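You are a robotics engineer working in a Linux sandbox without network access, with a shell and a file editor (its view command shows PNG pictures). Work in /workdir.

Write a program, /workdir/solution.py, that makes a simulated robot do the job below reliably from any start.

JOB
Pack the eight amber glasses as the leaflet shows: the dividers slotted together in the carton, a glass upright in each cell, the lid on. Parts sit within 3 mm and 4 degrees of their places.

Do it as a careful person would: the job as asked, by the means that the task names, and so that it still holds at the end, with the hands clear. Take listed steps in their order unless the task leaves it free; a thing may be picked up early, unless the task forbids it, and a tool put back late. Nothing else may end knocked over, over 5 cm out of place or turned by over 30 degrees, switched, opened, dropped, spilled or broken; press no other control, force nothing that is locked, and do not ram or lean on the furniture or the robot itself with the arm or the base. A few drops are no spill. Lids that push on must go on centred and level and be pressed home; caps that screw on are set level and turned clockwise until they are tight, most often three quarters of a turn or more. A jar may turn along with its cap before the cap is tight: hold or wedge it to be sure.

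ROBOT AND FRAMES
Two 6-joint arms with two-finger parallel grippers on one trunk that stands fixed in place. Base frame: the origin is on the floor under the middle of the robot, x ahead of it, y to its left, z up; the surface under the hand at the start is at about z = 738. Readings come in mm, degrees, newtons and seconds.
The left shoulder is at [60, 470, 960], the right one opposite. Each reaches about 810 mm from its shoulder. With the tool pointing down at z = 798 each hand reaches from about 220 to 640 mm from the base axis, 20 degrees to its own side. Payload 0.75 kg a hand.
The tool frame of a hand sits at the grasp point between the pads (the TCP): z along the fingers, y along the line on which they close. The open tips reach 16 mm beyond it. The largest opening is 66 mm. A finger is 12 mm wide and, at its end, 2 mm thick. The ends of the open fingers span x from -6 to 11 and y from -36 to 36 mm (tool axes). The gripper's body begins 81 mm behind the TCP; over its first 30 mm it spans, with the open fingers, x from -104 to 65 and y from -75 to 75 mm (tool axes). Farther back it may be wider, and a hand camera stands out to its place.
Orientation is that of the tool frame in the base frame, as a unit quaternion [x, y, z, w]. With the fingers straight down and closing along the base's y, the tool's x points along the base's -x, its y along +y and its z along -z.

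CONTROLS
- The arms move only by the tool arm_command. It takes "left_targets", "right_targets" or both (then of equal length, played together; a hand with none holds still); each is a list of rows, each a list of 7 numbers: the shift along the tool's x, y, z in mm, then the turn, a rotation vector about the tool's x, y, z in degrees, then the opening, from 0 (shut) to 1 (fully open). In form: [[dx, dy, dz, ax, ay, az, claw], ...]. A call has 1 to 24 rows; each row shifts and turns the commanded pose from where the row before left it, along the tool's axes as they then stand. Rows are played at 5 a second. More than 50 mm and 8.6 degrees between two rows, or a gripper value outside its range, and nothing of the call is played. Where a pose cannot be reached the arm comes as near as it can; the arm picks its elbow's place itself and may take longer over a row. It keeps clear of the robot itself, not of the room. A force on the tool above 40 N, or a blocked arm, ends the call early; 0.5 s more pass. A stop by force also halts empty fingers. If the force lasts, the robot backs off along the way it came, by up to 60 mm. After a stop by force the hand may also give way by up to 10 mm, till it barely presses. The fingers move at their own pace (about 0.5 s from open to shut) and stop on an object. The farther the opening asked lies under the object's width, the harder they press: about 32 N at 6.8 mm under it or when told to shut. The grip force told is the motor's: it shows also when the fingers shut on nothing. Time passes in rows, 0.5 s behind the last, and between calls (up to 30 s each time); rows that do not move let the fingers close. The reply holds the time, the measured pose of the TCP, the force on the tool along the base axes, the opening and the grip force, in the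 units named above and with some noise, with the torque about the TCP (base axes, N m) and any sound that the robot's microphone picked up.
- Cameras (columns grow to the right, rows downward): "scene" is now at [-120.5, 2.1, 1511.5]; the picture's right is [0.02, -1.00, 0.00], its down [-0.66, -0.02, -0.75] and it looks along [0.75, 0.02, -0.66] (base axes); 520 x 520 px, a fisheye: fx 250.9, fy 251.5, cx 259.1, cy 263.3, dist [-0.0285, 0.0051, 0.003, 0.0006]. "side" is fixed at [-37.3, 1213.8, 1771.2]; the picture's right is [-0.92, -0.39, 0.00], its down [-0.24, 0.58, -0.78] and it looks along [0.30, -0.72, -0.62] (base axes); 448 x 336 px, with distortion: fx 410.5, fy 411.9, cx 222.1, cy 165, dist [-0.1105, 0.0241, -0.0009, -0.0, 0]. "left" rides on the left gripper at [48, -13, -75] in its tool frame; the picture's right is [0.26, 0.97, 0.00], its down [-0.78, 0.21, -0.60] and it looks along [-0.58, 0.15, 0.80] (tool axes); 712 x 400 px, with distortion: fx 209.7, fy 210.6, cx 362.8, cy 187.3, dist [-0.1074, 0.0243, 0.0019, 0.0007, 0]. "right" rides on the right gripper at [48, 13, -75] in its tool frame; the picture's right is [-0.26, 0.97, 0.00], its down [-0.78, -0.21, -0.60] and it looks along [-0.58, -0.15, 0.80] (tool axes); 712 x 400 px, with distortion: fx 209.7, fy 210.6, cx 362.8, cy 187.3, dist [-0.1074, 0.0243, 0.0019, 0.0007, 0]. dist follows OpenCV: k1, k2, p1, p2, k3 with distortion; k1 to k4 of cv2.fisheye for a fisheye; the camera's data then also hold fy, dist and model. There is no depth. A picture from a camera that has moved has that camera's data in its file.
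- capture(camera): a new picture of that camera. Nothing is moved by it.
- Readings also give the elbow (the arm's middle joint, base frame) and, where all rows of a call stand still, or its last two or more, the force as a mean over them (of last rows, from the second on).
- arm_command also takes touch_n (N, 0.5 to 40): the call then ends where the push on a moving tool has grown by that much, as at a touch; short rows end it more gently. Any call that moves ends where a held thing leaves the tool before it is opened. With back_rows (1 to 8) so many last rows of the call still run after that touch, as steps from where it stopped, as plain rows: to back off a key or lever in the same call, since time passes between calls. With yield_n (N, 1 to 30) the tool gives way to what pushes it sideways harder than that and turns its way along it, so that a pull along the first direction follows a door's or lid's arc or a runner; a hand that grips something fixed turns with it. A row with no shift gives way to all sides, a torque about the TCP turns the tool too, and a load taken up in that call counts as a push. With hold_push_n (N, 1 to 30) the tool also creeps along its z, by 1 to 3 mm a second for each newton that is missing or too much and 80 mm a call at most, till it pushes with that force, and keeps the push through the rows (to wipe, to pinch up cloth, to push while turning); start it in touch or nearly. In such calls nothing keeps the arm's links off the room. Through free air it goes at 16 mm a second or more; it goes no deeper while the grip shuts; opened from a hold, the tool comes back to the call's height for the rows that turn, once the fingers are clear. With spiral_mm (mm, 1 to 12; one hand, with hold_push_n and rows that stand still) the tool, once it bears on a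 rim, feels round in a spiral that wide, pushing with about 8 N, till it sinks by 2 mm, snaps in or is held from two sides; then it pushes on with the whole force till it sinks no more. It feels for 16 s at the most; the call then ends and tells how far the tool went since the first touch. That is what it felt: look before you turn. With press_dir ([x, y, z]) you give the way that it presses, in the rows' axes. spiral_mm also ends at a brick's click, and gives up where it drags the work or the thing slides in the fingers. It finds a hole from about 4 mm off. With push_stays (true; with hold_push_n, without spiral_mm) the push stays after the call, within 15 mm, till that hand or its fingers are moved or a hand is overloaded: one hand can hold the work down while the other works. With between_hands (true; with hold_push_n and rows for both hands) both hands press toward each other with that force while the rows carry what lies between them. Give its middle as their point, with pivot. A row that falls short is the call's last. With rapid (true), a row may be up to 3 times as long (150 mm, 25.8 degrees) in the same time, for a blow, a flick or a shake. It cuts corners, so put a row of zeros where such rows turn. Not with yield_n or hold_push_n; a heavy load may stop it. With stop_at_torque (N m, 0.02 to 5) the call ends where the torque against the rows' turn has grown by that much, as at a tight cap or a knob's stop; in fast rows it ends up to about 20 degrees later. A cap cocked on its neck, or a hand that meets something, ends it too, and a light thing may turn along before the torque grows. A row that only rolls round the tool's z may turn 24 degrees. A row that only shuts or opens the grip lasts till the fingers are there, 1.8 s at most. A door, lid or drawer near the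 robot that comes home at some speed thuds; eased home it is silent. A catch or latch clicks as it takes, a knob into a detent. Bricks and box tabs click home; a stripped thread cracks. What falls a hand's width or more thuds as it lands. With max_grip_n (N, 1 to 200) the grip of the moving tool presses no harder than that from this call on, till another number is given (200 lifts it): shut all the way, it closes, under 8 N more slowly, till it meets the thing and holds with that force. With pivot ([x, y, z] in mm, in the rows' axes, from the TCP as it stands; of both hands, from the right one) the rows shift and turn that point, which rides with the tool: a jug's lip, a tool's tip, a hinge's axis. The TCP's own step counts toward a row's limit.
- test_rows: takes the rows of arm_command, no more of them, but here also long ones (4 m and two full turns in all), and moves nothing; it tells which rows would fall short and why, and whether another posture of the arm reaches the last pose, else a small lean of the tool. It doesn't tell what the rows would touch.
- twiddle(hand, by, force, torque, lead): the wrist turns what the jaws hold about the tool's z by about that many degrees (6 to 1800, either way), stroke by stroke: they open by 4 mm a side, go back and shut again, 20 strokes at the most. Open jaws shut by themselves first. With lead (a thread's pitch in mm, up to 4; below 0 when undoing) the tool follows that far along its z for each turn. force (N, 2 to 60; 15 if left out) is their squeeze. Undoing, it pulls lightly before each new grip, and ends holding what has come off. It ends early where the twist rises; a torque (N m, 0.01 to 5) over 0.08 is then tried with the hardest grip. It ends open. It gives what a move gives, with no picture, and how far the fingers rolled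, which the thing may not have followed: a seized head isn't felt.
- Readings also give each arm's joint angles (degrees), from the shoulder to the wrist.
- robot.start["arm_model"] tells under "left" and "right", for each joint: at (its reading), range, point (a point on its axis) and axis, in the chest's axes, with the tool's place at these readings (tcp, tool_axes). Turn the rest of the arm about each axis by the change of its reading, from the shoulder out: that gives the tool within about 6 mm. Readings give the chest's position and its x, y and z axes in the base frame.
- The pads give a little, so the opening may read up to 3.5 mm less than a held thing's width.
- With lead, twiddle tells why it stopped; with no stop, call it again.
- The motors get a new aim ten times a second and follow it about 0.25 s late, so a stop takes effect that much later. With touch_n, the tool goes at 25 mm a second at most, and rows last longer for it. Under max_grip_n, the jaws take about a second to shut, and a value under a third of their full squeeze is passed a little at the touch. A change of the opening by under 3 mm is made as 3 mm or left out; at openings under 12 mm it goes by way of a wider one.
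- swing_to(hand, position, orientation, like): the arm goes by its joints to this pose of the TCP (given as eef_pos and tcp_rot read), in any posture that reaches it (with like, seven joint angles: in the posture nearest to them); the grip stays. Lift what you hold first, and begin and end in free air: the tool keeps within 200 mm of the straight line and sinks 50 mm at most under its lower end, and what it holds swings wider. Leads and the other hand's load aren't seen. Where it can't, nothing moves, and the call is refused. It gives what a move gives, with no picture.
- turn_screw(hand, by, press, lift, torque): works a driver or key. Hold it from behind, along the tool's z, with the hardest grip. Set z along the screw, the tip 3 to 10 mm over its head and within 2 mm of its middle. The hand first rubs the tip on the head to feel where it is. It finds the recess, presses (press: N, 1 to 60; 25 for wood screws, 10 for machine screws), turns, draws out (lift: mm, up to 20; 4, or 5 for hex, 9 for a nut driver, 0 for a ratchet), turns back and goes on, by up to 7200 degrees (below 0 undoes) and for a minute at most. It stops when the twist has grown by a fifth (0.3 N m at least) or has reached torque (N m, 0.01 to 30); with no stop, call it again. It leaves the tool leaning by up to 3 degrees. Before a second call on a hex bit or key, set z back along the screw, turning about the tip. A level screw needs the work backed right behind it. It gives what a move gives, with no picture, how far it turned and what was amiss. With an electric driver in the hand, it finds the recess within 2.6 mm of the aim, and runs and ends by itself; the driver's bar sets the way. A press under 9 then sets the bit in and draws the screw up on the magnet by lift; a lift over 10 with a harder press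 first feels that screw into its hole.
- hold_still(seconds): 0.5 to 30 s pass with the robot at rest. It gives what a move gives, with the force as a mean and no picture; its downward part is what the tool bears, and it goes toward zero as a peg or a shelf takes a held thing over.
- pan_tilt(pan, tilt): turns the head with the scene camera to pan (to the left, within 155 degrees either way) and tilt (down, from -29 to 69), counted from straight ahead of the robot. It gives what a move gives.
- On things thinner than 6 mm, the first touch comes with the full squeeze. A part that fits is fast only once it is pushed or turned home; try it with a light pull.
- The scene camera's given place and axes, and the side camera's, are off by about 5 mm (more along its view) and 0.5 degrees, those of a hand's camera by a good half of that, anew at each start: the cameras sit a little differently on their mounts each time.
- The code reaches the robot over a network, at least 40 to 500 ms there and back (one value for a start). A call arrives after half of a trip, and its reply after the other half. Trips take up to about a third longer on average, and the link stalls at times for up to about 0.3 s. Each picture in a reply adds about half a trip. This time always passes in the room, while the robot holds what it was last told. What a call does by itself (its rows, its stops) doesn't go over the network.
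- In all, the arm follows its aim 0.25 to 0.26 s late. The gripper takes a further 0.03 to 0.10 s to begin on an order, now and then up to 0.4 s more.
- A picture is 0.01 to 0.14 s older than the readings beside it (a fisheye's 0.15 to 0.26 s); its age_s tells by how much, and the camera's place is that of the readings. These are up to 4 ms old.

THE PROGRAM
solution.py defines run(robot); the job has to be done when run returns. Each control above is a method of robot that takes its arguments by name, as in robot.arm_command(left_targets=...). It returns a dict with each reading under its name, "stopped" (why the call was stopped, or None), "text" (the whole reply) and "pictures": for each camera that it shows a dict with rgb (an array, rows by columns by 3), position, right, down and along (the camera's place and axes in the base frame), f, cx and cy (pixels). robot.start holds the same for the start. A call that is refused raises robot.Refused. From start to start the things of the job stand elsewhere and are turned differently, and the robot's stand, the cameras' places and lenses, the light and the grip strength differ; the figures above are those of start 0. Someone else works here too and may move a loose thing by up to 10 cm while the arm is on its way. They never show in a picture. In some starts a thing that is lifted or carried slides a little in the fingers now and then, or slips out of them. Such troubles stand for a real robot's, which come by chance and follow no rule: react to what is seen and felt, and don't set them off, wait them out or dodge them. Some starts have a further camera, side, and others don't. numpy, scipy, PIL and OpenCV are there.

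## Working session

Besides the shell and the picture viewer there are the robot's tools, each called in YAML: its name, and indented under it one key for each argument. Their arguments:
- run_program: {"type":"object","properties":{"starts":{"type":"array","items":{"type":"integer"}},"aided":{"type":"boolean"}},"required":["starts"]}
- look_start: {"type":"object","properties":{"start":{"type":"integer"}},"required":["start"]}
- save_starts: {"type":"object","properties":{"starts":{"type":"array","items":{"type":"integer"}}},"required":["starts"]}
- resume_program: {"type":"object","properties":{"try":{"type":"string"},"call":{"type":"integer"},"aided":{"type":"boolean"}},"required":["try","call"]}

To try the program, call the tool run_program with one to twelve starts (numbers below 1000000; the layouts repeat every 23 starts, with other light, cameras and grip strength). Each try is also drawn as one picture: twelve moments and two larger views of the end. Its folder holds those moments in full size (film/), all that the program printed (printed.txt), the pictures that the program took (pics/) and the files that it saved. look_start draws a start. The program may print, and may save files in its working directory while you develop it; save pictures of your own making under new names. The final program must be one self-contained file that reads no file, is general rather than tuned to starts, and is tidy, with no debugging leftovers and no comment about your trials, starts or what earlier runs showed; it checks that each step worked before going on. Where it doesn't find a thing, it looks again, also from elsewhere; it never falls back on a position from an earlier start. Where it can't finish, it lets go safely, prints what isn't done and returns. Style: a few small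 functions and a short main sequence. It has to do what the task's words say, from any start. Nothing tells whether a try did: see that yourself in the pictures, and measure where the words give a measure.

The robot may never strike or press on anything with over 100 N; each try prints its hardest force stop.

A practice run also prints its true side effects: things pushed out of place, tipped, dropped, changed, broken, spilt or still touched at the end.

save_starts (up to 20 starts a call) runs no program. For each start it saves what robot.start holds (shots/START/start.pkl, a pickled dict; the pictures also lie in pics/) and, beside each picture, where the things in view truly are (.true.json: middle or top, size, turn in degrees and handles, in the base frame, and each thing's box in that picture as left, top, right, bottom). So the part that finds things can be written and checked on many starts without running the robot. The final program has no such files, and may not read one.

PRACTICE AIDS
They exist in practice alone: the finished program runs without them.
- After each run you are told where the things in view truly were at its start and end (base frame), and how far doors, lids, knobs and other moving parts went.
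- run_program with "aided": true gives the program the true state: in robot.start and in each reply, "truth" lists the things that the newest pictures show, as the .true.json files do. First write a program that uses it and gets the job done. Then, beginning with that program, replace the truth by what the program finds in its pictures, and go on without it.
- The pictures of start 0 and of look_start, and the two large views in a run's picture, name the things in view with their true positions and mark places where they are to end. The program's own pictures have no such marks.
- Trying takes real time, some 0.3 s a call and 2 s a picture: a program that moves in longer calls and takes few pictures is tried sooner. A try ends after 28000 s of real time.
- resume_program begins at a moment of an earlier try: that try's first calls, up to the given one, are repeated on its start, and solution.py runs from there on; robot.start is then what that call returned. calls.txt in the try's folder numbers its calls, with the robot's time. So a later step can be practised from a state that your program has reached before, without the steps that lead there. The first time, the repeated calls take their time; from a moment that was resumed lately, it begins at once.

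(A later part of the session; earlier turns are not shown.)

View /workdir/shots/0/pics/000_scene.png

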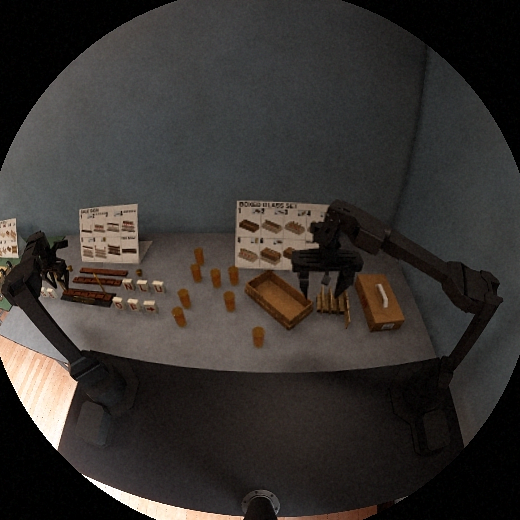

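```bash
cd /workdir; cat > /tmp/l.py <<'E'
import json,pickle,glob
for s in range(26):
    d=pickle.load(open(f'shots/{s}/start.pkl','rb'))
    th={}
    for f in glob.glob(f'shots/{s}/pics/*.true.json'):
        for t in json.load(open(f))['things']:
            th[(t['name'],tuple(t['centre']))]=t
    print('==',s,d['left_eef_pos'],d['right_eef_pos'],d['chest position'],d['head pan, tilt'],d['pictures']['scene']['position'], list(d['pictures']))
    g=[]
    for k,t in sorted(th.items()):
        if 'amber' in t['name']: g.append((int(t['centre'][0]),int(t['centre'][1]))); gs=t['size'],t['foot_top_z'],t['tilt']
        else: print('  ',t['name'],t['centre'],t['size'],t['yaw'],t['tilt'],{a:b for a,b in t.items() if a not in('name','centre','size','yaw','tilt','box','foot_top_z')} or '')
    print('  ',g,gs)
E
python3 /tmp/l.py
```

```text
== 0 [315.4, 727.0, 1007.3] [262.3, -120.5, 1086.5] [0.2, -0.0, 959.8] [1.4, 41.6] [-120.5    2.1 1511.5] ['scene', 'right', 'left', 'side']
   carton lid [499.0, -464.0, 783.0] [255.0, 135.0, 90.0] -178.0 0 
   glassware carton [524.0, -47.0, 768.0] [255.0, 135.0, 60.0] 43.0 0 
   letter f block [447.0, 538.0, 767.0] [48.0, 20.0, 58.0] -94.0 0 
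   letter o block [449.0, 618.0, 767.0] [48.0, 20.0, 58.0] -93.0 0 
   long divider [499.0, -314.0, 772.0] [234.0, 4.0, 52.0] -7.0 0 
   short divider [503.0, -282.0, 772.0] [115.0, 4.0, 52.0] -7.0 0 
   short divider [507.0, -251.0, 772.0] [115.0, 4.0, 52.0] -7.0 0 
   short divider [510.0, -219.0, 772.0] [115.0, 4.0, 52.0] -7.0 0 
   [(330, 23), (398, 318), (485, 138), (489, 318), (607, 210), (626, 137), (635, 302), (745, 312)] ([43.0, 41.0, 80.0], [738.0, 818.0], 0)
== 1 [303.3, 182.4, 1068.3] [337.8, -704.9, 1057.9] [0.1, 0.1, 960.1] [13.7, 53.2] [-133.1   18.  1495.1] ['scene', 'right', 'left', 'side']
   arrow block [465.0, 368.0, 773.0] [48.0, 20.0, 58.0] -82.0 0 
   carton lid [687.0, -497.0, 789.0] [255.0, 135.0, 90.0] -2.0 0 
   glassware carton [423.0, -112.0, 774.0] [255.0, 135.0, 60.0] 30.0 0 
   letter f block [461.0, 447.0, 773.0] [48.0, 20.0, 58.0] -90.0 0 
   long divider [614.0, -373.0, 778.0] [234.0, 4.0, 52.0] -2.0 0 
   short divider [615.0, -341.0, 778.0] [115.0, 4.0, 52.0] -2.0 0 
   short divider [616.0, -309.0, 778.0] [115.0, 4.0, 52.0] -2.0 0 
   short divider [617.0, -277.0, 778.0] [115.0, 4.0, 52.0] -2.0 0 
   [(394, 149), (447, 77), (466, 239), (579, 234), (615, 123), (616, -148), (643, 296), (647, -51)] ([43.0, 41.0, 80.0], [744.0, 824.0], 0)
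== 2 [274.2, 91.3, 1066.9] [315.9, -157.8, 1081.4] [-0.1, -0.0, 959.9] [7.7, 61.9] [-141.5    8.9 1484.3] ['scene', 'right', 'left', 'side']
   carton lid [553.0, -520.0, 785.0] [255.0, 135.0, 90.0] -48.0 0 
   glassware carton [382.0, -92.0, 770.0] [255.0, 135.0, 60.0] -3.0 0 
   long divider [498.0, -323.0, 774.0] [234.0, 4.0, 52.0] -2.0 0 
   short divider [499.0, -291.0, 774.0] [115.0, 4.0, 52.0] -2.0 0 
   short divider [500.0, -259.0, 774.0] [115.0, 4.0, 52.0] -2.0 0 
   short divider [502.0, -227.0, 774.0] [115.0, 4.0, 52.0] -2.0 0 
   slotted block [500.0, -275.0, 751.0] [80.0, 128.0, 22.0] -2.0 0 
   [(287, 88), (363, 252), (364, 395), (521, 257), (545, 68), (604, 301), (619, -76), (650, 215)] ([43.0, 41.0, 80.0], [740.0, 820.0], 0)
== 3 [325.6, 137.2, 1041.7] [359.5, -210.7, 1020.0] [0.4, 0.1, 959.9] [-11.9, 36.2] [-118.7  -18.7 1520. ] ['scene', 'right', 'left', 'side']
   arrow block [508.0, 413.0, 760.0] [48.0, 20.0, 58.0] -92.0 0 
   carton lid [539.0, -564.0, 776.0] [255.0, 135.0, 90.0] -82.0 0 
   glassware carton [500.0, -50.0, 761.0] [255.0, 135.0, 60.0] -96.0 0 
   long divider [502.0, -376.0, 765.0] [234.0, 4.0, 52.0] -3.0 0 
   short divider [504.0, -344.0, 765.0] [115.0, 4.0, 52.0] -3.0 0 
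   short divider [505.0, -312.0, 765.0] [115.0, 4.0, 52.0] -3.0 0 
   short divider [507.0, -280.0, 765.0] [115.0, 4.0, 52.0] -3.0 0 
   slotted block [505.0, -328.0, 742.0] [80.0, 128.0, 22.0] -3.0 0 
   [(372, -109), (424, 369), (540, 186), (566, 293), (614, -43), (663, 25), (664, 142), (673, -170)] ([43.0, 41.0, 80.0], [731.0, 812.0], 0)
== 4 [354.7, 221.6, 1075.0] [281.9, -60.9, 1082.1] [0.1, 0.2, 960.0] [-14.2, 35.7] [-119.2  -22.2 1520.7] ['scene', 'right', 'left', 'side']
   arrow block [389.0, 532.0, 762.0] [48.0, 20.0, 58.0] -79.0 0 
   carton lid [606.0, -359.0, 778.0] [255.0, 135.0, 90.0] 32.0 0 
   glassware carton [494.0, 40.0, 763.0] [255.0, 135.0, 60.0] -84.0 0 
   long divider [526.0, -219.0, 767.0] [234.0, 4.0, 52.0] 7.0 0 
   short divider [514.0, -124.0, 767.0] [115.0, 4.0, 52.0] 7.0 0 
   short divider [518.0, -156.0, 767.0] [115.0, 4.0, 52.0] 7.0 0 
   short divider [522.0, -187.0, 767.0] [115.0, 4.0, 52.0] 7.0 0 
   slotted block [520.0, -172.0, 744.0] [80.0, 128.0, 22.0] 7.0 0 
   [(292, 45), (314, 296), (343, 449), (491, 232), (605, 334), (615, 65), (615, 430), (624, 172)] ([43.0, 41.0, 80.0], [733.0, 814.0], 0)
== 5 [346.1, 692.7, 1013.1] [315.8, -158.4, 1058.1] [-0.1, 0.1, 960.0] [-8.7, 37.1] [-118.3  -13.5 1518.5] ['scene', 'right', 'left', 'side']
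   carton lid [521.0, -595.0, 778.0] [255.0, 135.0, 90.0] 37.0 0 
   glassware carton [553.0, -176.0, 763.0] [255.0, 135.0, 60.0] 8.0 0 
   letter o block [490.0, 490.0, 762.0] [48.0, 20.0, 58.0] -93.0 0 
   long divider [538.0, -429.0, 767.0] [234.0, 4.0, 52.0] -1.0 0 
   short divider [538.0, -397.0, 767.0] [115.0, 4.0, 52.0] -1.0 0 
   short divider [539.0, -365.0, 767.0] [115.0, 4.0, 52.0] -1.0 0 
   short divider [540.0, -333.0, 767.0] [115.0, 4.0, 52.0] -1.0 0 
   sign base [526.0, 729.0, 821.0] [350.0, 80.0, 178.0] -92.0 0 
   [(317, 33), (422, 1), (425, 197), (552, 46), (568, 152), (644, 47), (654, 190), (728, 244)] ([43.0, 41.0, 80.0], [733.0, 813.0], 0)
== 6 [439.2, 300.9, 1017.6] [346.2, -61.9, 969.0] [0.1, -0.0, 959.9] [-10.4, 40.4] [-121.   -15.9 1513.5] ['scene', 'right', 'left', 'side']
   arrow block [430.0, 489.0, 778.0] [48.0, 20.0, 58.0] -85.0 0 
   carton lid [529.0, -468.0, 794.0] [255.0, 135.0, 90.0] -153.0 0 
   glassware carton [483.0, -11.0, 779.0] [255.0, 135.0, 60.0] -90.0 0 
   long divider [471.0, -288.0, 783.0] [234.0, 4.0, 52.0] -2.0 0 
   short divider [472.0, -256.0, 783.0] [115.0, 4.0, 52.0] -2.0 0 
   short divider [473.0, -224.0, 783.0] [115.0, 4.0, 52.0] -2.0 0 
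   short divider [474.0, -192.0, 783.0] [115.0, 4.0, 52.0] -2.0 0 
   slotted block [472.0, -240.0, 760.0] [80.0, 128.0, 22.0] -2.0 0 
   [(322, 263), (339, -54), (386, 335), (454, 160), (575, 191), (607, -36), (678, 126), (706, 318)] ([43.0, 41.0, 80.0], [749.0, 829.0], 0)
== 7 [268.9, 105.5, 1075.9] [330.5, -123.2, 1032.7] [-0.1, -0.1, 960.0] [-5.6, 68.8] [-150.1   -5.6 1476.9] ['scene', 'right', 'left', 'side']
   carton lid [476.0, -450.0, 787.0] [255.0, 135.0, 90.0] 9.0 0 
   glassware carton [380.0, -138.0, 772.0] [255.0, 135.0, 60.0] 101.0 0 
   long divider [603.0, -229.0, 776.0] [234.0, 4.0, 52.0] 33.0 0 
   short divider [552.0, -148.0, 776.0] [115.0, 4.0, 52.0] 33.0 0 
   short divider [569.0, -175.0, 776.0] [115.0, 4.0, 52.0] 33.0 0 
   short divider [586.0, -202.0, 776.0] [115.0, 4.0, 52.0] 33.0 0 
   slotted block [577.0, -188.0, 753.0] [80.0, 128.0, 22.0] 33.0 0 
   [(275, 217), (442, 61), (493, 157), (512, 309), (535, 235), (559, -8), (577, 164), (675, 250)] ([43.0, 41.0, 80.0], [742.0, 822.0], 0)
== 8 [415.7, 311.9, 1044.8] [335.0, -107.7, 1004.8] [-0.1, 0.2, 959.9] [12.7, 29.7] [-115.6   20.5 1530.4] ['scene', 'right', 'left', 'side']
   arrow block [504.0, 507.0, 768.0] [48.0, 20.0, 58.0] -90.0 0 
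   carton lid [576.0, -407.0, 784.0] [255.0, 135.0, 90.0] 174.0 0 
   glassware carton [473.0, 14.0, 769.0] [255.0, 135.0, 60.0] 1.0 0 
   long divider [546.0, -257.0, 773.0] [234.0, 4.0, 52.0] 1.0 0 
   short divider [545.0, -193.0, 773.0] [115.0, 4.0, 52.0] 1.0 0 
   short divider [545.0, -161.0, 773.0] [115.0, 4.0, 52.0] 1.0 0 
   short divider [546.0, -225.0, 773.0] [115.0, 4.0, 52.0] 1.0 0 
   slotted block [545.0, -209.0, 750.0] [80.0, 128.0, 22.0] 1.0 0 
   [(335, 381), (358, 251), (458, 170), (519, 316), (555, 167), (582, 228), (640, 310), (647, 126)] ([43.0, 41.0, 80.0], [739.0, 819.0], 0)
== 9 [325.8, 135.5, 1026.6] [315.9, -157.3, 1087.1] [0.2, 0.0, 960.0] [3.2, 48.9] [-126.9    4.6 1500.9] ['scene', 'right', 'left', 'side']
   arrow block [448.0, 445.0, 765.0] [48.0, 20.0, 58.0] -83.0 0 
   carton lid [468.0, -527.0, 781.0] [255.0, 135.0, 90.0] 52.0 0 
   glassware carton [581.0, -108.0, 766.0] [255.0, 135.0, 60.0] -168.0 0 
   long divider [547.0, -328.0, 770.0] [234.0, 4.0, 52.0] 2.0 0 
   short divider [544.0, -233.0, 770.0] [115.0, 4.0, 52.0] 2.0 0 
   short divider [545.0, -264.0, 770.0] [115.0, 4.0, 52.0] 2.0 0 
   short divider [546.0, -296.0, 770.0] [115.0, 4.0, 52.0] 2.0 0 
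   slotted block [546.0, -280.0, 747.0] [80.0, 128.0, 22.0] 2.0 0 
   [(324, 71), (425, 359), (504, 123), (552, 26), (565, 281), (627, 194), (645, 105), (722, 292)] ([43.0, 41.0, 80.0], [736.0, 816.0], 0)
== 10 [371.5, 189.0, 984.3] [280.2, -68.6, 1047.6] [0.2, -0.0, 960.2] [3.0, 50.2] [-128.     4.2 1499.2] ['scene', 'right', 'left', 'side']
   arrow block [477.0, 426.0, 767.0] [48.0, 20.0, 58.0] -85.0 0 
   carton lid [619.0, -503.0, 783.0] [255.0, 135.0, 90.0] -158.0 0 
   glassware carton [431.0, -88.0, 768.0] [255.0, 135.0, 60.0] -8.0 0 
   letter u block [587.0, 427.0, 767.0] [48.0, 20.0, 58.0] -94.0 0 
   long divider [525.0, -335.0, 772.0] [234.0, 4.0, 52.0] 4.0 0 
   short divider [519.0, -239.0, 772.0] [115.0, 4.0, 52.0] 4.0 0 
   short divider [521.0, -271.0, 772.0] [115.0, 4.0, 52.0] 4.0 0 
   short divider [523.0, -303.0, 772.0] [115.0, 4.0, 52.0] 4.0 0 
   [(406, 313), (467, 160), (493, 84), (567, 139), (583, 239), (638, 45), (644, -95), (655, 166)] ([43.0, 41.0, 80.0], [738.0, 818.0], 0)
== 11 [348.8, 230.6, 1032.9] [346.4, -689.9, 961.4] [-0.1, -0.1, 959.8] [15.8, 68.0] [-151.    15.9 1477.7] ['scene', 'right', 'left', 'side']
   arrow block [394.0, 401.0, 771.0] [48.0, 20.0, 58.0] -79.0 0 
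   carton lid [487.0, -571.0, 787.0] [255.0, 135.0, 90.0] -76.0 0 
   glassware carton [425.0, -46.0, 772.0] [255.0, 135.0, 60.0] 103.0 0 
   letter u block [503.0, 414.0, 771.0] [48.0, 20.0, 58.0] -88.0 0 
   long divider [577.0, -366.0, 776.0] [234.0, 4.0, 52.0] -3.0 0 
   short divider [579.0, -335.0, 776.0] [115.0, 4.0, 52.0] -3.0 0 
   short divider [581.0, -303.0, 776.0] [115.0, 4.0, 52.0] -3.0 0 
   short divider [582.0, -271.0, 776.0] [115.0, 4.0, 52.0] -3.0 0 
   [(291, 170), (332, 297), (455, 175), (531, 133), (533, 214), (575, -194), (603, -44), (612, 299)] ([43.0, 41.0, 80.0], [742.0, 822.0], 0)
== 12 [282.2, 58.3, 1059.9] [308.0, -173.4, 1071.3] [0.0, 0.1, 959.8] [5.7, 66.9] [-147.5    6.  1478.8] ['scene', 'right', 'left', 'side']
   arrow block [415.0, 366.0, 765.0] [48.0, 20.0, 58.0] -84.0 0 
   carton lid [530.0, -575.0, 781.0] [255.0, 135.0, 90.0] 162.0 0 
   glassware carton [508.0, -178.0, 766.0] [255.0, 135.0, 60.0] -174.0 0 
   long divider [449.0, -429.0, 770.0] [234.0, 4.0, 52.0] 6.0 0 
   short divider [439.0, -333.0, 770.0] [115.0, 4.0, 52.0] 6.0 0 
   short divider [442.0, -365.0, 770.0] [115.0, 4.0, 52.0] 6.0 0 
   short divider [446.0, -397.0, 770.0] [115.0, 4.0, 52.0] 6.0 0 
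   slotted block [444.0, -381.0, 747.0] [80.0, 128.0, 22.0] 6.0 0 
   [(296, 12), (345, 300), (368, -60), (442, 215), (490, 113), (508, 284), (566, 193), (714, 161)] ([43.0, 41.0, 80.0], [736.0, 816.0], 0)
== 13 [361.5, 208.1, 998.8] [343.9, -71.7, 964.8] [-0.2, 0.0, 959.9] [6.2, 31.9] [-114.9   10.  1526.8] ['scene', 'right', 'left', 'side']
   arrow block [450.0, 513.0, 773.0] [48.0, 20.0, 58.0] -86.0 0 
   carton lid [527.0, -467.0, 789.0] [255.0, 135.0, 90.0] 66.0 0 
   glassware carton [492.0, 13.0, 774.0] [255.0, 135.0, 60.0] -91.0 0 
   long divider [435.0, -274.0, 778.0] [234.0, 4.0, 52.0] 14.0 0 
   short divider [412.0, -181.0, 778.0] [115.0, 4.0, 52.0] 14.0 0 
   short divider [420.0, -212.0, 778.0] [115.0, 4.0, 52.0] 14.0 0 
   short divider [428.0, -243.0, 778.0] [115.0, 4.0, 52.0] 14.0 0 
   slotted block [424.0, -228.0, 755.0] [80.0, 128.0, 22.0] 14.0 0 
   [(292, 217), (335, 60), (375, 334), (434, 210), (486, 440), (584, 342), (612, 55), (652, -151)] ([43.0, 41.0, 80.0], [744.0, 825.0], 0)
== 14 [465.7, 374.1, 1016.3] [348.4, -49.7, 957.3] [-0.1, 0.0, 960.2] [0.7, 68.8] [-1.4980e+02  7.0000e-01  1.4769e+03] ['scene', 'right', 'left', 'side']
   arrow block [449.0, 523.0, 765.0] [48.0, 20.0, 58.0] -88.0 0 
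   carton lid [628.0, -368.0, 781.0] [255.0, 135.0, 90.0] -12.0 0 
   glassware carton [463.0, 36.0, 766.0] [255.0, 135.0, 60.0] 91.0 0 
   letter u block [559.0, 518.0, 765.0] [48.0, 20.0, 58.0] -97.0 0 
   long divider [633.0, -241.0, 770.0] [234.0, 4.0, 52.0] 3.0 0 
   short divider [629.0, -145.0, 770.0] [115.0, 4.0, 52.0] 3.0 0 
   short divider [630.0, -177.0, 770.0] [115.0, 4.0, 52.0] 3.0 0 
   short divider [632.0, -209.0, 770.0] [115.0, 4.0, 52.0] 3.0 0 
   [(326, 95), (329, 196), (378, 421), (441, 261), (455, 376), (589, 351), (604, 221), (605, 145)] ([43.0, 41.0, 80.0], [736.0, 816.0], 0)
== 15 [328.0, 130.3, 1004.7] [333.5, -114.5, 1016.7] [0.1, 0.1, 960.0] [-20.0, 59.3] [-142.   -23.7 1487.3] ['scene', 'right', 'left', 'side']
   arrow block [405.0, 376.0, 771.0] [48.0, 20.0, 58.0] -80.0 0 
   carton lid [545.0, -524.0, 787.0] [255.0, 135.0, 90.0] -163.0 0 
   glassware carton [530.0, -105.0, 772.0] [255.0, 135.0, 60.0] 6.0 0 
   letter u block [515.0, 388.0, 771.0] [48.0, 20.0, 58.0] -89.0 0 
   long divider [611.0, -363.0, 776.0] [234.0, 4.0, 52.0] -8.0 0 
   short divider [616.0, -332.0, 776.0] [115.0, 4.0, 52.0] -8.0 0 
   short divider [621.0, -300.0, 776.0] [115.0, 4.0, 52.0] -8.0 0 
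   short divider [625.0, -268.0, 776.0] [115.0, 4.0, 52.0] -8.0 0 
   [(303, 37), (323, -64), (357, 275), (451, 93), (458, 218), (478, 10), (574, 101), (596, 232)] ([43.0, 41.0, 80.0], [742.0, 822.0], 0)
== 16 [345.3, 234.4, 1071.6] [345.3, -69.4, 1019.1] [-0.0, 0.1, 960.1] [1.5, 51.8] [-129.5    2.  1497. ] ['scene', 'right', 'left', 'side']
   arrow block [423.0, 458.0, 759.0] [48.0, 20.0, 58.0] -80.0 0 
   carton lid [469.0, -457.0, 775.0] [255.0, 135.0, 90.0] 5.0 0 
   glassware carton [426.0, 14.0, 760.0] [255.0, 135.0, 60.0] 8.0 0 
   long divider [612.0, -297.0, 764.0] [234.0, 4.0, 52.0] 9.0 0 
   short divider [596.0, -203.0, 764.0] [115.0, 4.0, 52.0] 9.0 0 
   short divider [602.0, -234.0, 764.0] [115.0, 4.0, 52.0] 9.0 0 
   short divider [607.0, -266.0, 764.0] [115.0, 4.0, 52.0] 9.0 0 
   slotted block [604.0, -250.0, 741.0] [80.0, 128.0, 22.0] 9.0 0 
   [(320, 304), (325, 174), (453, 321), (526, 295), (609, -89), (629, 194), (651, 336), (714, -122)] ([43.0, 41.0, 80.0], [730.0, 810.0], 0)
== 17 [300.8, 185.9, 1081.4] [336.7, -102.2, 1025.2] [0.1, -0.1, 960.0] [-24.9, 33.7] [-123.8  -38.6 1523.9] ['scene', 'right', 'left', 'side']
   arrow block [472.0, 446.0, 778.0] [48.0, 20.0, 58.0] -87.0 0 
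   carton lid [539.0, -432.0, 794.0] [255.0, 135.0, 90.0] -34.0 0 
   glassware carton [507.0, 3.0, 779.0] [255.0, 135.0, 60.0] -3.0 0 
   long divider [510.0, -258.0, 783.0] [234.0, 4.0, 52.0] 2.0 0 
   short divider [506.0, -162.0, 783.0] [115.0, 4.0, 52.0] 2.0 0 
   short divider [507.0, -194.0, 783.0] [115.0, 4.0, 52.0] 2.0 0 
   short divider [509.0, -226.0, 783.0] [115.0, 4.0, 52.0] 2.0 0 
   slotted block [508.0, -210.0, 760.0] [80.0, 128.0, 22.0] 2.0 0 
   [(297, 295), (340, 171), (440, 140), (507, 242), (530, 169), (594, 124), (657, 388), (684, 211)] ([43.0, 41.0, 80.0], [749.0, 830.0], 0)
== 18 [318.8, 150.7, 1012.4] [338.3, -94.7, 983.0] [-0.0, 0.1, 959.7] [-9.6, 32.7] [-116.1  -15.4 1525.5] ['scene', 'right', 'left', 'side']
   arrow block [454.0, 459.0, 762.0] [48.0, 20.0, 58.0] -84.0 0 
   carton lid [599.0, -496.0, 778.0] [255.0, 135.0, 90.0] 174.0 0 
   glassware carton [407.0, -84.0, 763.0] [255.0, 135.0, 60.0] -163.0 0 
   long divider [535.0, -315.0, 767.0] [234.0, 4.0, 52.0] -4.0 0 
   short divider [537.0, -283.0, 767.0] [115.0, 4.0, 52.0] -4.0 0 
   short divider [539.0, -251.0, 767.0] [115.0, 4.0, 52.0] -4.0 0 
   short divider [541.0, -219.0, 767.0] [115.0, 4.0, 52.0] -4.0 0 
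   slotted block [538.0, -267.0, 744.0] [80.0, 128.0, 22.0] -4.0 0 
   [(349, 296), (456, 187), (516, 390), (547, 234), (584, 91), (650, 307), (689, -73), (730, 305)] ([43.0, 41.0, 80.0], [733.0, 813.0], 0)
== 19 [374.4, 182.3, 979.4] [330.6, -121.5, 1012.7] [0.1, 0.2, 959.9] [9.7, 45.1] [-124.5   14.2 1506.3] ['scene', 'right', 'left', 'side']
   arrow block [462.0, 419.0, 765.0] [48.0, 20.0, 58.0] -86.0 0 
   carton lid [667.0, -522.0, 781.0] [255.0, 135.0, 90.0] 28.0 0 
   glassware carton [489.0, -92.0, 766.0] [255.0, 135.0, 60.0] -170.0 0 
   long divider [479.0, -329.0, 770.0] [234.0, 4.0, 52.0] -13.0 0 
   short divider [486.0, -298.0, 770.0] [115.0, 4.0, 52.0] -13.0 0 
   short divider [493.0, -267.0, 770.0] [115.0, 4.0, 52.0] -13.0 0 
   short divider [500.0, -236.0, 770.0] [115.0, 4.0, 52.0] -13.0 0 
   slotted block [489.0, -283.0, 747.0] [80.0, 128.0, 22.0] -13.0 0 
   [(311, 252), (380, 99), (391, 242), (454, 145), (529, 109), (534, 236), (618, 241), (755, 299)] ([43.0, 41.0, 80.0], [736.0, 816.0], 0)
== 20 [386.4, 155.6, 977.5] [337.3, -103.0, 1034.4] [0.0, 0.2, 960.1] [4.2, 60.6] [-139.5    4.9 1485.7] ['scene', 'right', 'left', 'side']
   arrow block [422.0, 483.0, 759.0] [48.0, 20.0, 58.0] -84.0 0 
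   carton lid [628.0, -493.0, 775.0] [255.0, 135.0, 90.0] 26.0 0 
   glassware carton [486.0, -33.0, 760.0] [255.0, 135.0, 60.0] -85.0 0 
   long divider [585.0, -304.0, 764.0] [234.0, 4.0, 52.0] -12.0 0 
   short divider [592.0, -272.0, 764.0] [115.0, 4.0, 52.0] -12.0 0 
   short divider [598.0, -241.0, 764.0] [115.0, 4.0, 52.0] -12.0 0 
   short divider [605.0, -210.0, 764.0] [115.0, 4.0, 52.0] -12.0 0 
   slotted block [595.0, -257.0, 741.0] [80.0, 128.0, 22.0] -12.0 0 
   [(303, 137), (328, 46), (418, 267), (551, 168), (610, 19), (610, 244), (629, -80), (636, 385)] ([43.0, 41.0, 80.0], [730.0, 810.0], 0)
== 21 [371.0, 192.1, 1020.1] [276.9, -623.4, 1014.8] [-0.1, 0.1, 959.9] [17.0, 56.1] [-137.3   21.2 1491.2] ['scene', 'right', 'left', 'side']
   arrow block [407.0, 461.0, 762.0] [48.0, 20.0, 58.0] -79.0 0 
   carton lid [610.0, -477.0, 778.0] [255.0, 135.0, 90.0] 175.0 0 
   glassware carton [427.0, -26.0, 763.0] [255.0, 135.0, 60.0] -24.0 0 
   letter u block [516.0, 474.0, 762.0] [48.0, 20.0, 58.0] -88.0 0 
   long divider [612.0, -320.0, 767.0] [234.0, 4.0, 52.0] 18.0 0 
   short divider [582.0, -228.0, 767.0] [115.0, 4.0, 52.0] 18.0 0 
   short divider [592.0, -259.0, 767.0] [115.0, 4.0, 52.0] 18.0 0 
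   short divider [602.0, -289.0, 767.0] [115.0, 4.0, 52.0] 18.0 0 
   [(301, 174), (394, 162), (434, 318), (612, 84), (623, 271), (636, -114), (658, 351), (661, 196)] ([43.0, 41.0, 80.0], [733.0, 813.0], 0)
== 22 [337.0, 102.3, 983.0] [306.5, -175.7, 1079.6] [0.1, 0.1, 960.1] [8.9, 68.8] [-150.5    8.8 1476.9] ['scene', 'right', 'left', 'side']
   arrow block [481.0, 326.0, 762.0] [48.0, 20.0, 58.0] -87.0 0 
   carton lid [566.0, -569.0, 778.0] [255.0, 135.0, 90.0] -8.0 0 
   glassware carton [544.0, -146.0, 763.0] [255.0, 135.0, 60.0] 88.0 0 
   letter u block [591.0, 324.0, 762.0] [48.0, 20.0, 58.0] -96.0 0 
   long divider [574.0, -449.0, 767.0] [234.0, 4.0, 52.0] 1.0 0 
   short divider [573.0, -385.0, 767.0] [115.0, 4.0, 52.0] 1.0 0 
   short divider [573.0, -353.0, 767.0] [115.0, 4.0, 52.0] 1.0 0 
   short divider [574.0, -417.0, 767.0] [115.0, 4.0, 52.0] 1.0 0 
   [(315, -139), (352, 40), (474, 190), (487, 54), (570, 41), (610, 236), (680, -194), (699, 107)] ([43.0, 41.0, 80.0], [733.0, 813.0], 0)
== 23 [315.5, 726.9, 1006.7] [264.3, -115.6, 1076.4] [0.0, 0.0, 960.0] [-11.5, 47.3] [-126.9  -16.2 1503.1] ['scene', 'right', 'left', 'side']
   carton lid [499.0, -464.0, 777.0] [255.0, 135.0, 90.0] -178.0 0 
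   glassware carton [524.0, -47.0, 762.0] [255.0, 135.0, 60.0] 43.0 0 
   letter f block [447.0, 538.0, 761.0] [48.0, 20.0, 58.0] -94.0 0 
   letter o block [449.0, 618.0, 761.0] [48.0, 20.0, 58.0] -93.0 0 
   long divider [499.0, -314.0, 766.0] [234.0, 4.0, 52.0] -7.0 0 
   short divider [503.0, -282.0, 766.0] [115.0, 4.0, 52.0] -7.0 0 
   short divider [507.0, -251.0, 766.0] [115.0, 4.0, 52.0] -7.0 0 
   short divider [510.0, -219.0, 766.0] [115.0, 4.0, 52.0] -7.0 0 
   [(330, 23), (398, 318), (485, 138), (489, 318), (607, 210), (626, 137), (635, 302), (745, 312)] ([43.0, 41.0, 80.0], [732.0, 812.0], 0)
== 24 [387.2, 154.7, 954.4] [336.7, -704.0, 1005.1] [0.0, 0.1, 960.1] [11.2, 37.8] [-119.5   17.2 1517.3] ['scene', 'right', 'left', 'side']
   arrow block [465.0, 368.0, 761.0] [48.0, 20.0, 58.0] -82.0 0 
   carton lid [687.0, -497.0, 777.0] [255.0, 135.0, 90.0] -2.0 0 
   glassware carton [423.0, -112.0, 762.0] [255.0, 135.0, 60.0] 30.0 0 
   letter u block [575.0, 374.0, 761.0] [48.0, 20.0, 58.0] -91.0 0 
   long divider [614.0, -373.0, 766.0] [234.0, 4.0, 52.0] -2.0 0 
   short divider [615.0, -341.0, 766.0] [115.0, 4.0, 52.0] -2.0 0 
   short divider [616.0, -309.0, 766.0] [115.0, 4.0, 52.0] -2.0 0 
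   short divider [617.0, -277.0, 766.0] [115.0, 4.0, 52.0] -2.0 0 
   [(394, 149), (447, 77), (466, 239), (579, 234), (615, 123), (616, -148), (643, 296), (647, -51)] ([43.0, 41.0, 80.0], [732.0, 813.0], 0)
== 25 [370.4, 192.9, 1018.5] [333.3, -114.6, 1051.4] [-0.2, -0.1, 959.9] [21.2, 37.6] [-123.7   32.4 1517.7] ['scene', 'right', 'left', 'side']
   arrow block [457.0, 453.0, 762.0] [48.0, 20.0, 58.0] -90.0 0 
   carton lid [553.0, -520.0, 778.0] [255.0, 135.0, 90.0] -48.0 0 
   glassware carton [382.0, -92.0, 763.0] [255.0, 135.0, 60.0] -3.0 0 
   long divider [498.0, -323.0, 767.0] [234.0, 4.0, 52.0] -2.0 0 
   short divider [499.0, -291.0, 767.0] [115.0, 4.0, 52.0] -2.0 0 
   short divider [500.0, -259.0, 767.0] [115.0, 4.0, 52.0] -2.0 0 
   short divider [502.0, -227.0, 767.0] [115.0, 4.0, 52.0] -2.0 0 
   slotted block [500.0, -275.0, 744.0] [80.0, 128.0, 22.0] -2.0 0 
   [(287, 88), (363, 252), (364, 395), (521, 258), (545, 68), (604, 301), (619, -76), (650, 215)] ([43.0, 41.0, 80.0], [733.0, 813.0], 0)
```

look_start:
  start: 14

```text
t: 0.0
left_eef_pos: [465.7, 374.1, 1016.3]
left_tcp_rot: [0.001, 1.0, 0.003, -0.008]
left_ft_force: [0.1, -0.8, 0.2]
left_wrist_torque: [0.0, -0.03, 0.02]
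left_width: 66.0
left_grasp_force: 0.0
left_joint angles: [13.3, 12.1, 0.0, 82.6, 0.0, 86.2, 13.2]
left_elbow: [177.9, 442.0, 1241.0]
right_eef_pos: [348.4, -49.7, 957.3]
right_tcp_rot: [-0.002, 1.0, -0.007, -0.004]
right_ft_force: [-0.7, -0.4, 0.2]
right_wrist_torque: [-0.01, 0.0, 0.01]
right_width: 66.0
right_grasp_force: 0.0
right_joint angles: [55.5, 33.2, 0.0, 60.9, -0.1, 86.9, 55.3]
right_elbow: [180.9, -293.9, 1178.0]
chest position: [-0.1, 0.0, 960.2]
chest axes: [[1.0, 0.0, 0.0], [0.0, 1.0, 0.0], [0.0, 0.0, 1.0]]
head pan, tilt: [0.7, 68.8]
pictures: runs/003_start14/pics/000_scene.png, runs/003_start14/pics/000_right.png, runs/003_start14/pics/000_left.png, runs/003_start14/pics/000_side.png
```

```bash
cd /workdir; mkdir -p v; python3 -c "
import cv2,numpy as np
ims=[cv2.rotate(cv2.imread(f'shots/{s}/pics/000_right.png'),cv2.ROTATE_180) for s in (3,6,13,14,18,8)]
cv2.imwrite('v/a.png',np.vstack([np.hstack(ims[i:i+2]) for i in (0,2,4)]))
"
```

```text
(no output)
```

View /workdir/v/a.png

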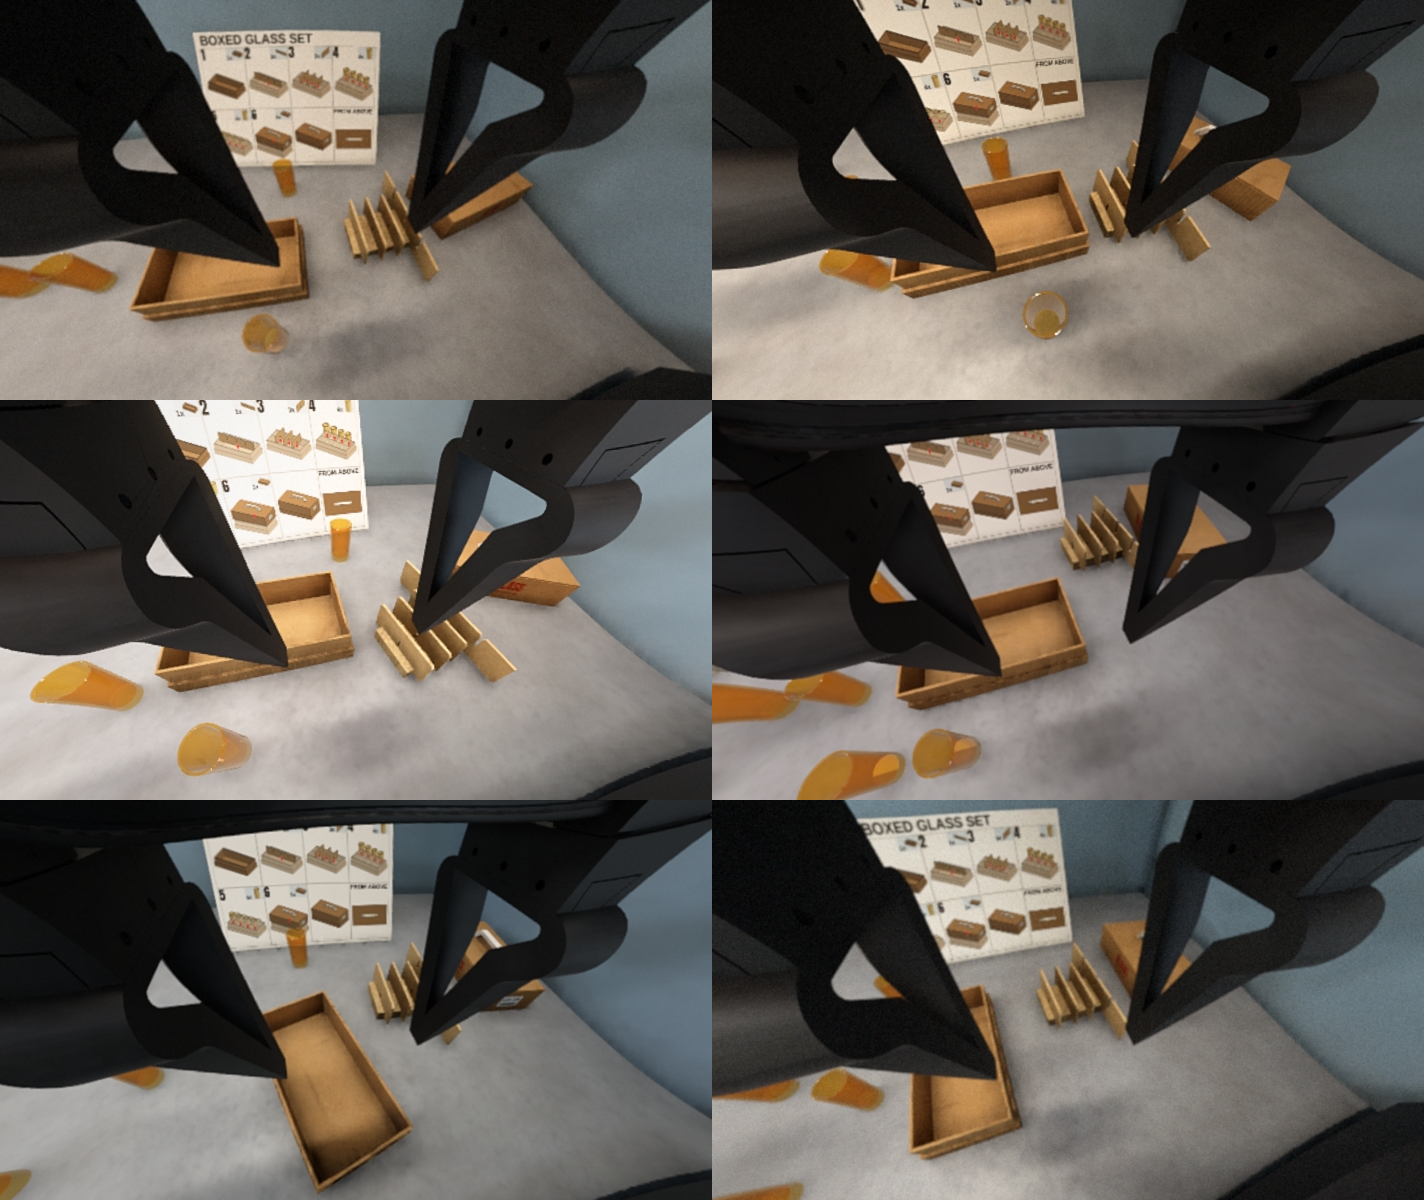

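View /workdir/runs/003_start14/pics/000_right.png

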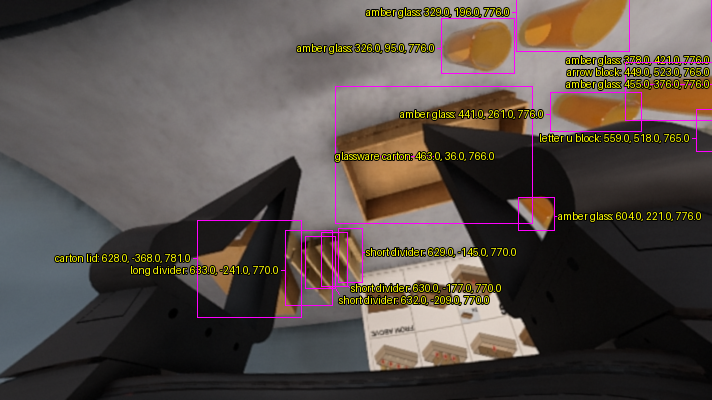

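View /workdir/runs/003_start14/pics/000_side.png

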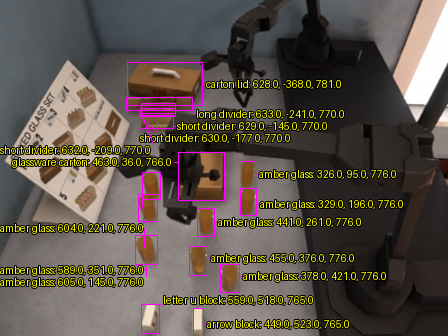

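```bash
cd /workdir; cat > solution.py <<'E'
import numpy as np, pickle, os, sys
from scipy.spatial.transform import Rotation as Ro
LOG=[]
DOWN=np.diag([-1.,1,-1])
def ori(yaw=0,pitch=0):
    return Ro.from_euler('z',yaw,degrees=True).as_matrix()@Ro.from_euler('y',-pitch,degrees=True).as_matrix()@DOWN
class Arm:
    def __init__(s,robot,side):
        s.r=robot;s.side=side;s.last=robot.start
        s.p,s.R=s.pose();s.claw=1
    def pose(s):
        return np.array(s.last[s.side+'_eef_pos']),Ro.from_quat(s.last[s.side+'_tcp_rot']).as_matrix()
    def go(s,p,R,**kw):
        p=np.array(p,float)
        rv=Ro.from_matrix(s.R.T@R).as_rotvec()
        n=int(max(1,np.ceil(np.linalg.norm(p-s.p)/30),np.ceil(np.degrees(np.linalg.norm(rv))/8)))
        rows=[];Rc=s.R;d=(p-s.p)/n
        for i in range(n):
            rows.append([*(Rc.T@d),*np.degrees(rv/n),s.claw]);Rc=Rc@Ro.from_rotvec(rv/n).as_matrix()
        for i in range(0,n,24):
            s.last=s.r.arm_command(**{s.side+'_targets':[[float(x) for x in r] for r in rows[i:i+24]]},**kw)
        s.p,s.R=p,R
        pm,Rm=s.pose()
        print(s.side,'t',s.last['t'],'cmd',p,'err',(pm-p).round(1),np.degrees(Ro.from_matrix(Rm@R.T).as_rotvec()).round(2),s.last['stopped'],s.last[s.side+'_ft_force'],list(s.last['pictures']))
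        LOG.append(s.last)
def run(robot):
    print(os.getcwd(),[a for a in dir(robot) if not a.startswith('_')])
    a=Arm(robot,'right')
    a.go([450,-100,1000],ori(0,30)); print(a.last['text']); print(a.last.get('truth'))
    c=robot.capture(camera='right'); print(c['text']); LOG.append(c)
    for p,y,pt in [([600,-100,1000],0,20),([650,-50,950],0,20),([650,-150,950],0,20),([680,-100,900],0,10),
        ([500,-210,880],0,0),([545,-210,850],0,0),([545,-130,850],-90,0),([545,-130,830],-90,20),([545,-230,850],-90,0),([545,-280,880],90,0),
        ([576,-407,900],0,0),([576,-407,860],0,0),([576,-340,880],-90,0),([380,-400,850],0,0),([380,-400,790],0,0),([380,-400,900],0,0),
        ([473,14,900],0,0),([473,14,850],90,0),([400,-90,830],90,0),([300,14,850],0,0),([300,14,780],0,0),([300,14,900],0,0)]:
        a.go(p,ori(y,pt))
        c=robot.capture(camera='right'); LOG.append(c)
    pickle.dump(LOG,open('log.pkl','wb'))
E
```

```text
(no output)
```

run_program:
  starts: [8]
  aided: true

```text
start 8: the program ran to its end; ended at 58 s after 46 calls; force stops 0; side effects: none; picture: runs/004_start8/film.png
truly, at the start (base frame, mm): glassware carton middle [473.0, 14.0, 769.0], turned 1.0 degrees; long divider middle [546.0, -257.0, 773.0], turned 1.0 degrees; short divider middle [545.0, -161.0, 773.0], turned 1.0 degrees; short divider middle [545.0, -193.0, 773.0], turned 1.0 degrees; short divider middle [546.0, -225.0, 773.0], turned 1.0 degrees; amber glass middle [335.0, 381.0, 779.0], turned 77.0 degrees; amber glass middle [358.0, 251.0, 779.0], turned -149.0 degrees; amber glass middle [458.0, 170.0, 779.0], turned -74.0 degrees; amber glass middle [647.0, 126.0, 779.0], turned -4.0 degrees; amber glass middle [640.0, 310.0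, 779.0], turned 77.0 degrees; amber glass middle [582.0, 228.0, 779.0], turned -179.0 degrees; amber glass middle [519.0, 316.0, 779.0], turned -166.0 degrees; amber glass middle [555.0, 167.0, 779.0], turned 87.0 degrees; carton lid middle [576.0, -407.0, 784.0], turned 174.0 degrees; slotted block middle [545.0, -209.0, 750.0], turned 1.0 degrees; arrow block middle [504.0, 507.0, 768.0], turned -90.0 degrees
truly, at the end (base frame, mm): glassware carton middle [473.0, 14.0, 769.0], turned 1.0 degrees; long divider middle [546.0, -257.0, 773.0], turned 1.0 degrees; short divider middle [545.0, -161.0, 773.0], turned 1.0 degrees; short divider middle [545.0, -193.0, 773.0], turned 1.0 degrees; short divider middle [546.0, -225.0, 773.0], turned 1.0 degrees; amber glass middle [335.0, 381.0, 779.0], turned 77.0 degrees; amber glass middle [358.0, 251.0, 779.0], turned -149.0 degrees; amber glass middle [458.0, 170.0, 779.0], turned -74.0 degrees; amber glass middle [647.0, 126.0, 779.0], turned -4.0 degrees; amber glass middle [640.0, 310.0, 779.0], turned 77.0 degrees; amber glass middle [582.0, 228.0, 779.0], turned -179.0 degrees; amber glass middle [519.0, 316.0, 779.0], turned -166.0 degrees; amber glass middle [555.0, 167.0, 779.0], turned 87.0 degrees; carton lid middle [576.0, -407.0, 784.0], turned 174.0 degrees; arrow block middle [504.0, 507.0, 768.0], turned -90.0 degrees; letter u block middle [613.0, 499.0, 768.0], turned -99.0 degrees
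ot_top_z': [739.0, 761.0]}, {'name': 'arrow block', 'centre': [504.0, 507.0, 768.0], 'size': [48.0, 20.0, 58.0], 'yaw': -90.0, 'tilt': 0, 'foot_top_z': [739.0, 797.0]}]
taken
right t 3.7 cmd [ 600. -100. 1000.] err [-41.9   0.6   0.6] [ 0.27 -2.73 -0.19] None [-10.3, -9.2, -3.5] []
right t 4.9 cmd [650. -50. 950.] err [-90.2 -47.5  47.9] [ 0.29 -2.6  -0.3 ] None [-5.6, -4.2, -0.5] []
right t 6.9 cmd [ 650. -150.  950.] err [-88.6 -47.4  35.8] [-0.41 -1.56 -0.31] None [14.5, 8.8, 3.0] []
right t 8.8 cmd [ 680. -100.  900.] err [-90.8 -53.8  53.2] [ 0.37 -3.67 -0.31] None [-4.8, -3.8, 0.2] []
right t 11.6 cmd [ 500. -210.  880.] err [-90.1 -51.3  36.9] [ 0.   -3.44  0.11] None [9.2, 5.4, -0.6] []
right t 13.0 cmd [ 545. -210.  850.] err [-92.8 -54.6  44.7] [ 0.34 -3.55  0.  ] None [-6.9, -3.3, 0.5] []
right t 16.4 cmd [ 545. -130.  850.] err [-89.3 -54.1  45.5] [ 0.49 -3.73  0.08] None [-8.1, -6.1, -1.7] []
right t 18.1 cmd [ 545. -130.  830.] err [-88.  -52.7  45.8] [ 0.86 -3.83  0.18] None [-10.3, -8.9, 0.3] []
right t 20.0 cmd [ 545. -230.  850.] err [-88.1 -53.5  37.1] [-0.24 -3.32 -0.08] None [10.4, 4.8, -1.6] []
right t 25.6 cmd [ 545. -280.  880.] err [-90.3 -50.6  37.7] [ 0.41 -3.32  0.08] None [9.8, 3.1, -2.0] []
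right t 29.0 cmd [ 576. -407.  900.] err [-94.3 -51.1  41.3] [ 0.8  -3.32  0.57] None [-6.4, -0.2, -2.2] []
right t 30.6 cmd [ 576. -407.  860.] err [-87.8 -51.1  48.6] [ 0.8  -4.13  0.34] None [1.3, -0.8, 3.5] []
right t 34.0 cmd [ 576. -340.  880.] err [-94.  -53.7  38.2] [ 0.65 -2.92  0.08] None [-1.1, 1.0, -5.0] []
right t 37.6 cmd [ 380. -400.  850.] err [-86.4 -51.6  31.5] [ 0.92 -3.9   0.11] None [6.3, 0.3, -0.2] []
right t 39.0 cmd [ 380. -400.  790.] err [-81.  -50.9  36.1] [ 1.03 -4.24  0.23] None [2.1, 0.5, 3.9] []
right t 40.9 cmd [ 380. -400.  900.] err [-93.8 -51.9  26.9] [ 1.15 -3.21  0.34] None [-0.1, 1.0, -5.7] []
right t 44.9 cmd [473.  14. 900.] err [-92.9 -56.4  40.8] [ 0.23 -3.78  0.23] None [-7.4, -12.0, -3.4] []
right t 48.4 cmd [473.  14. 850.] err [-89.2 -52.1  45.2] [ 0.41 -4.13  0.  ] None [0.0, 1.2, 3.1] []
right t 50.4 cmd [400. -90. 830.] err [-87.5 -53.3  29.7] [-0.41 -3.32  0.41] None [7.2, 8.9, -2.3] []
right t 53.9 cmd [300.  14. 850.] err [-87.7 -57.4  28.7] [ 0.   -4.47  0.46] None [-2.4, -8.8, -0.6] []
right t 55.5 cmd [300.  14. 780.] err [-82.3 -52.1  34. ] [ 0.46 -4.47  0.34] None [1.1, 2.6, 3.6] []
right t 57.4 cmd [300.  14. 900.] err [-90.4 -58.   16.3] [-1.15 -3.9  -0.23] None [0.1, 0.9, -5.6] []
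```

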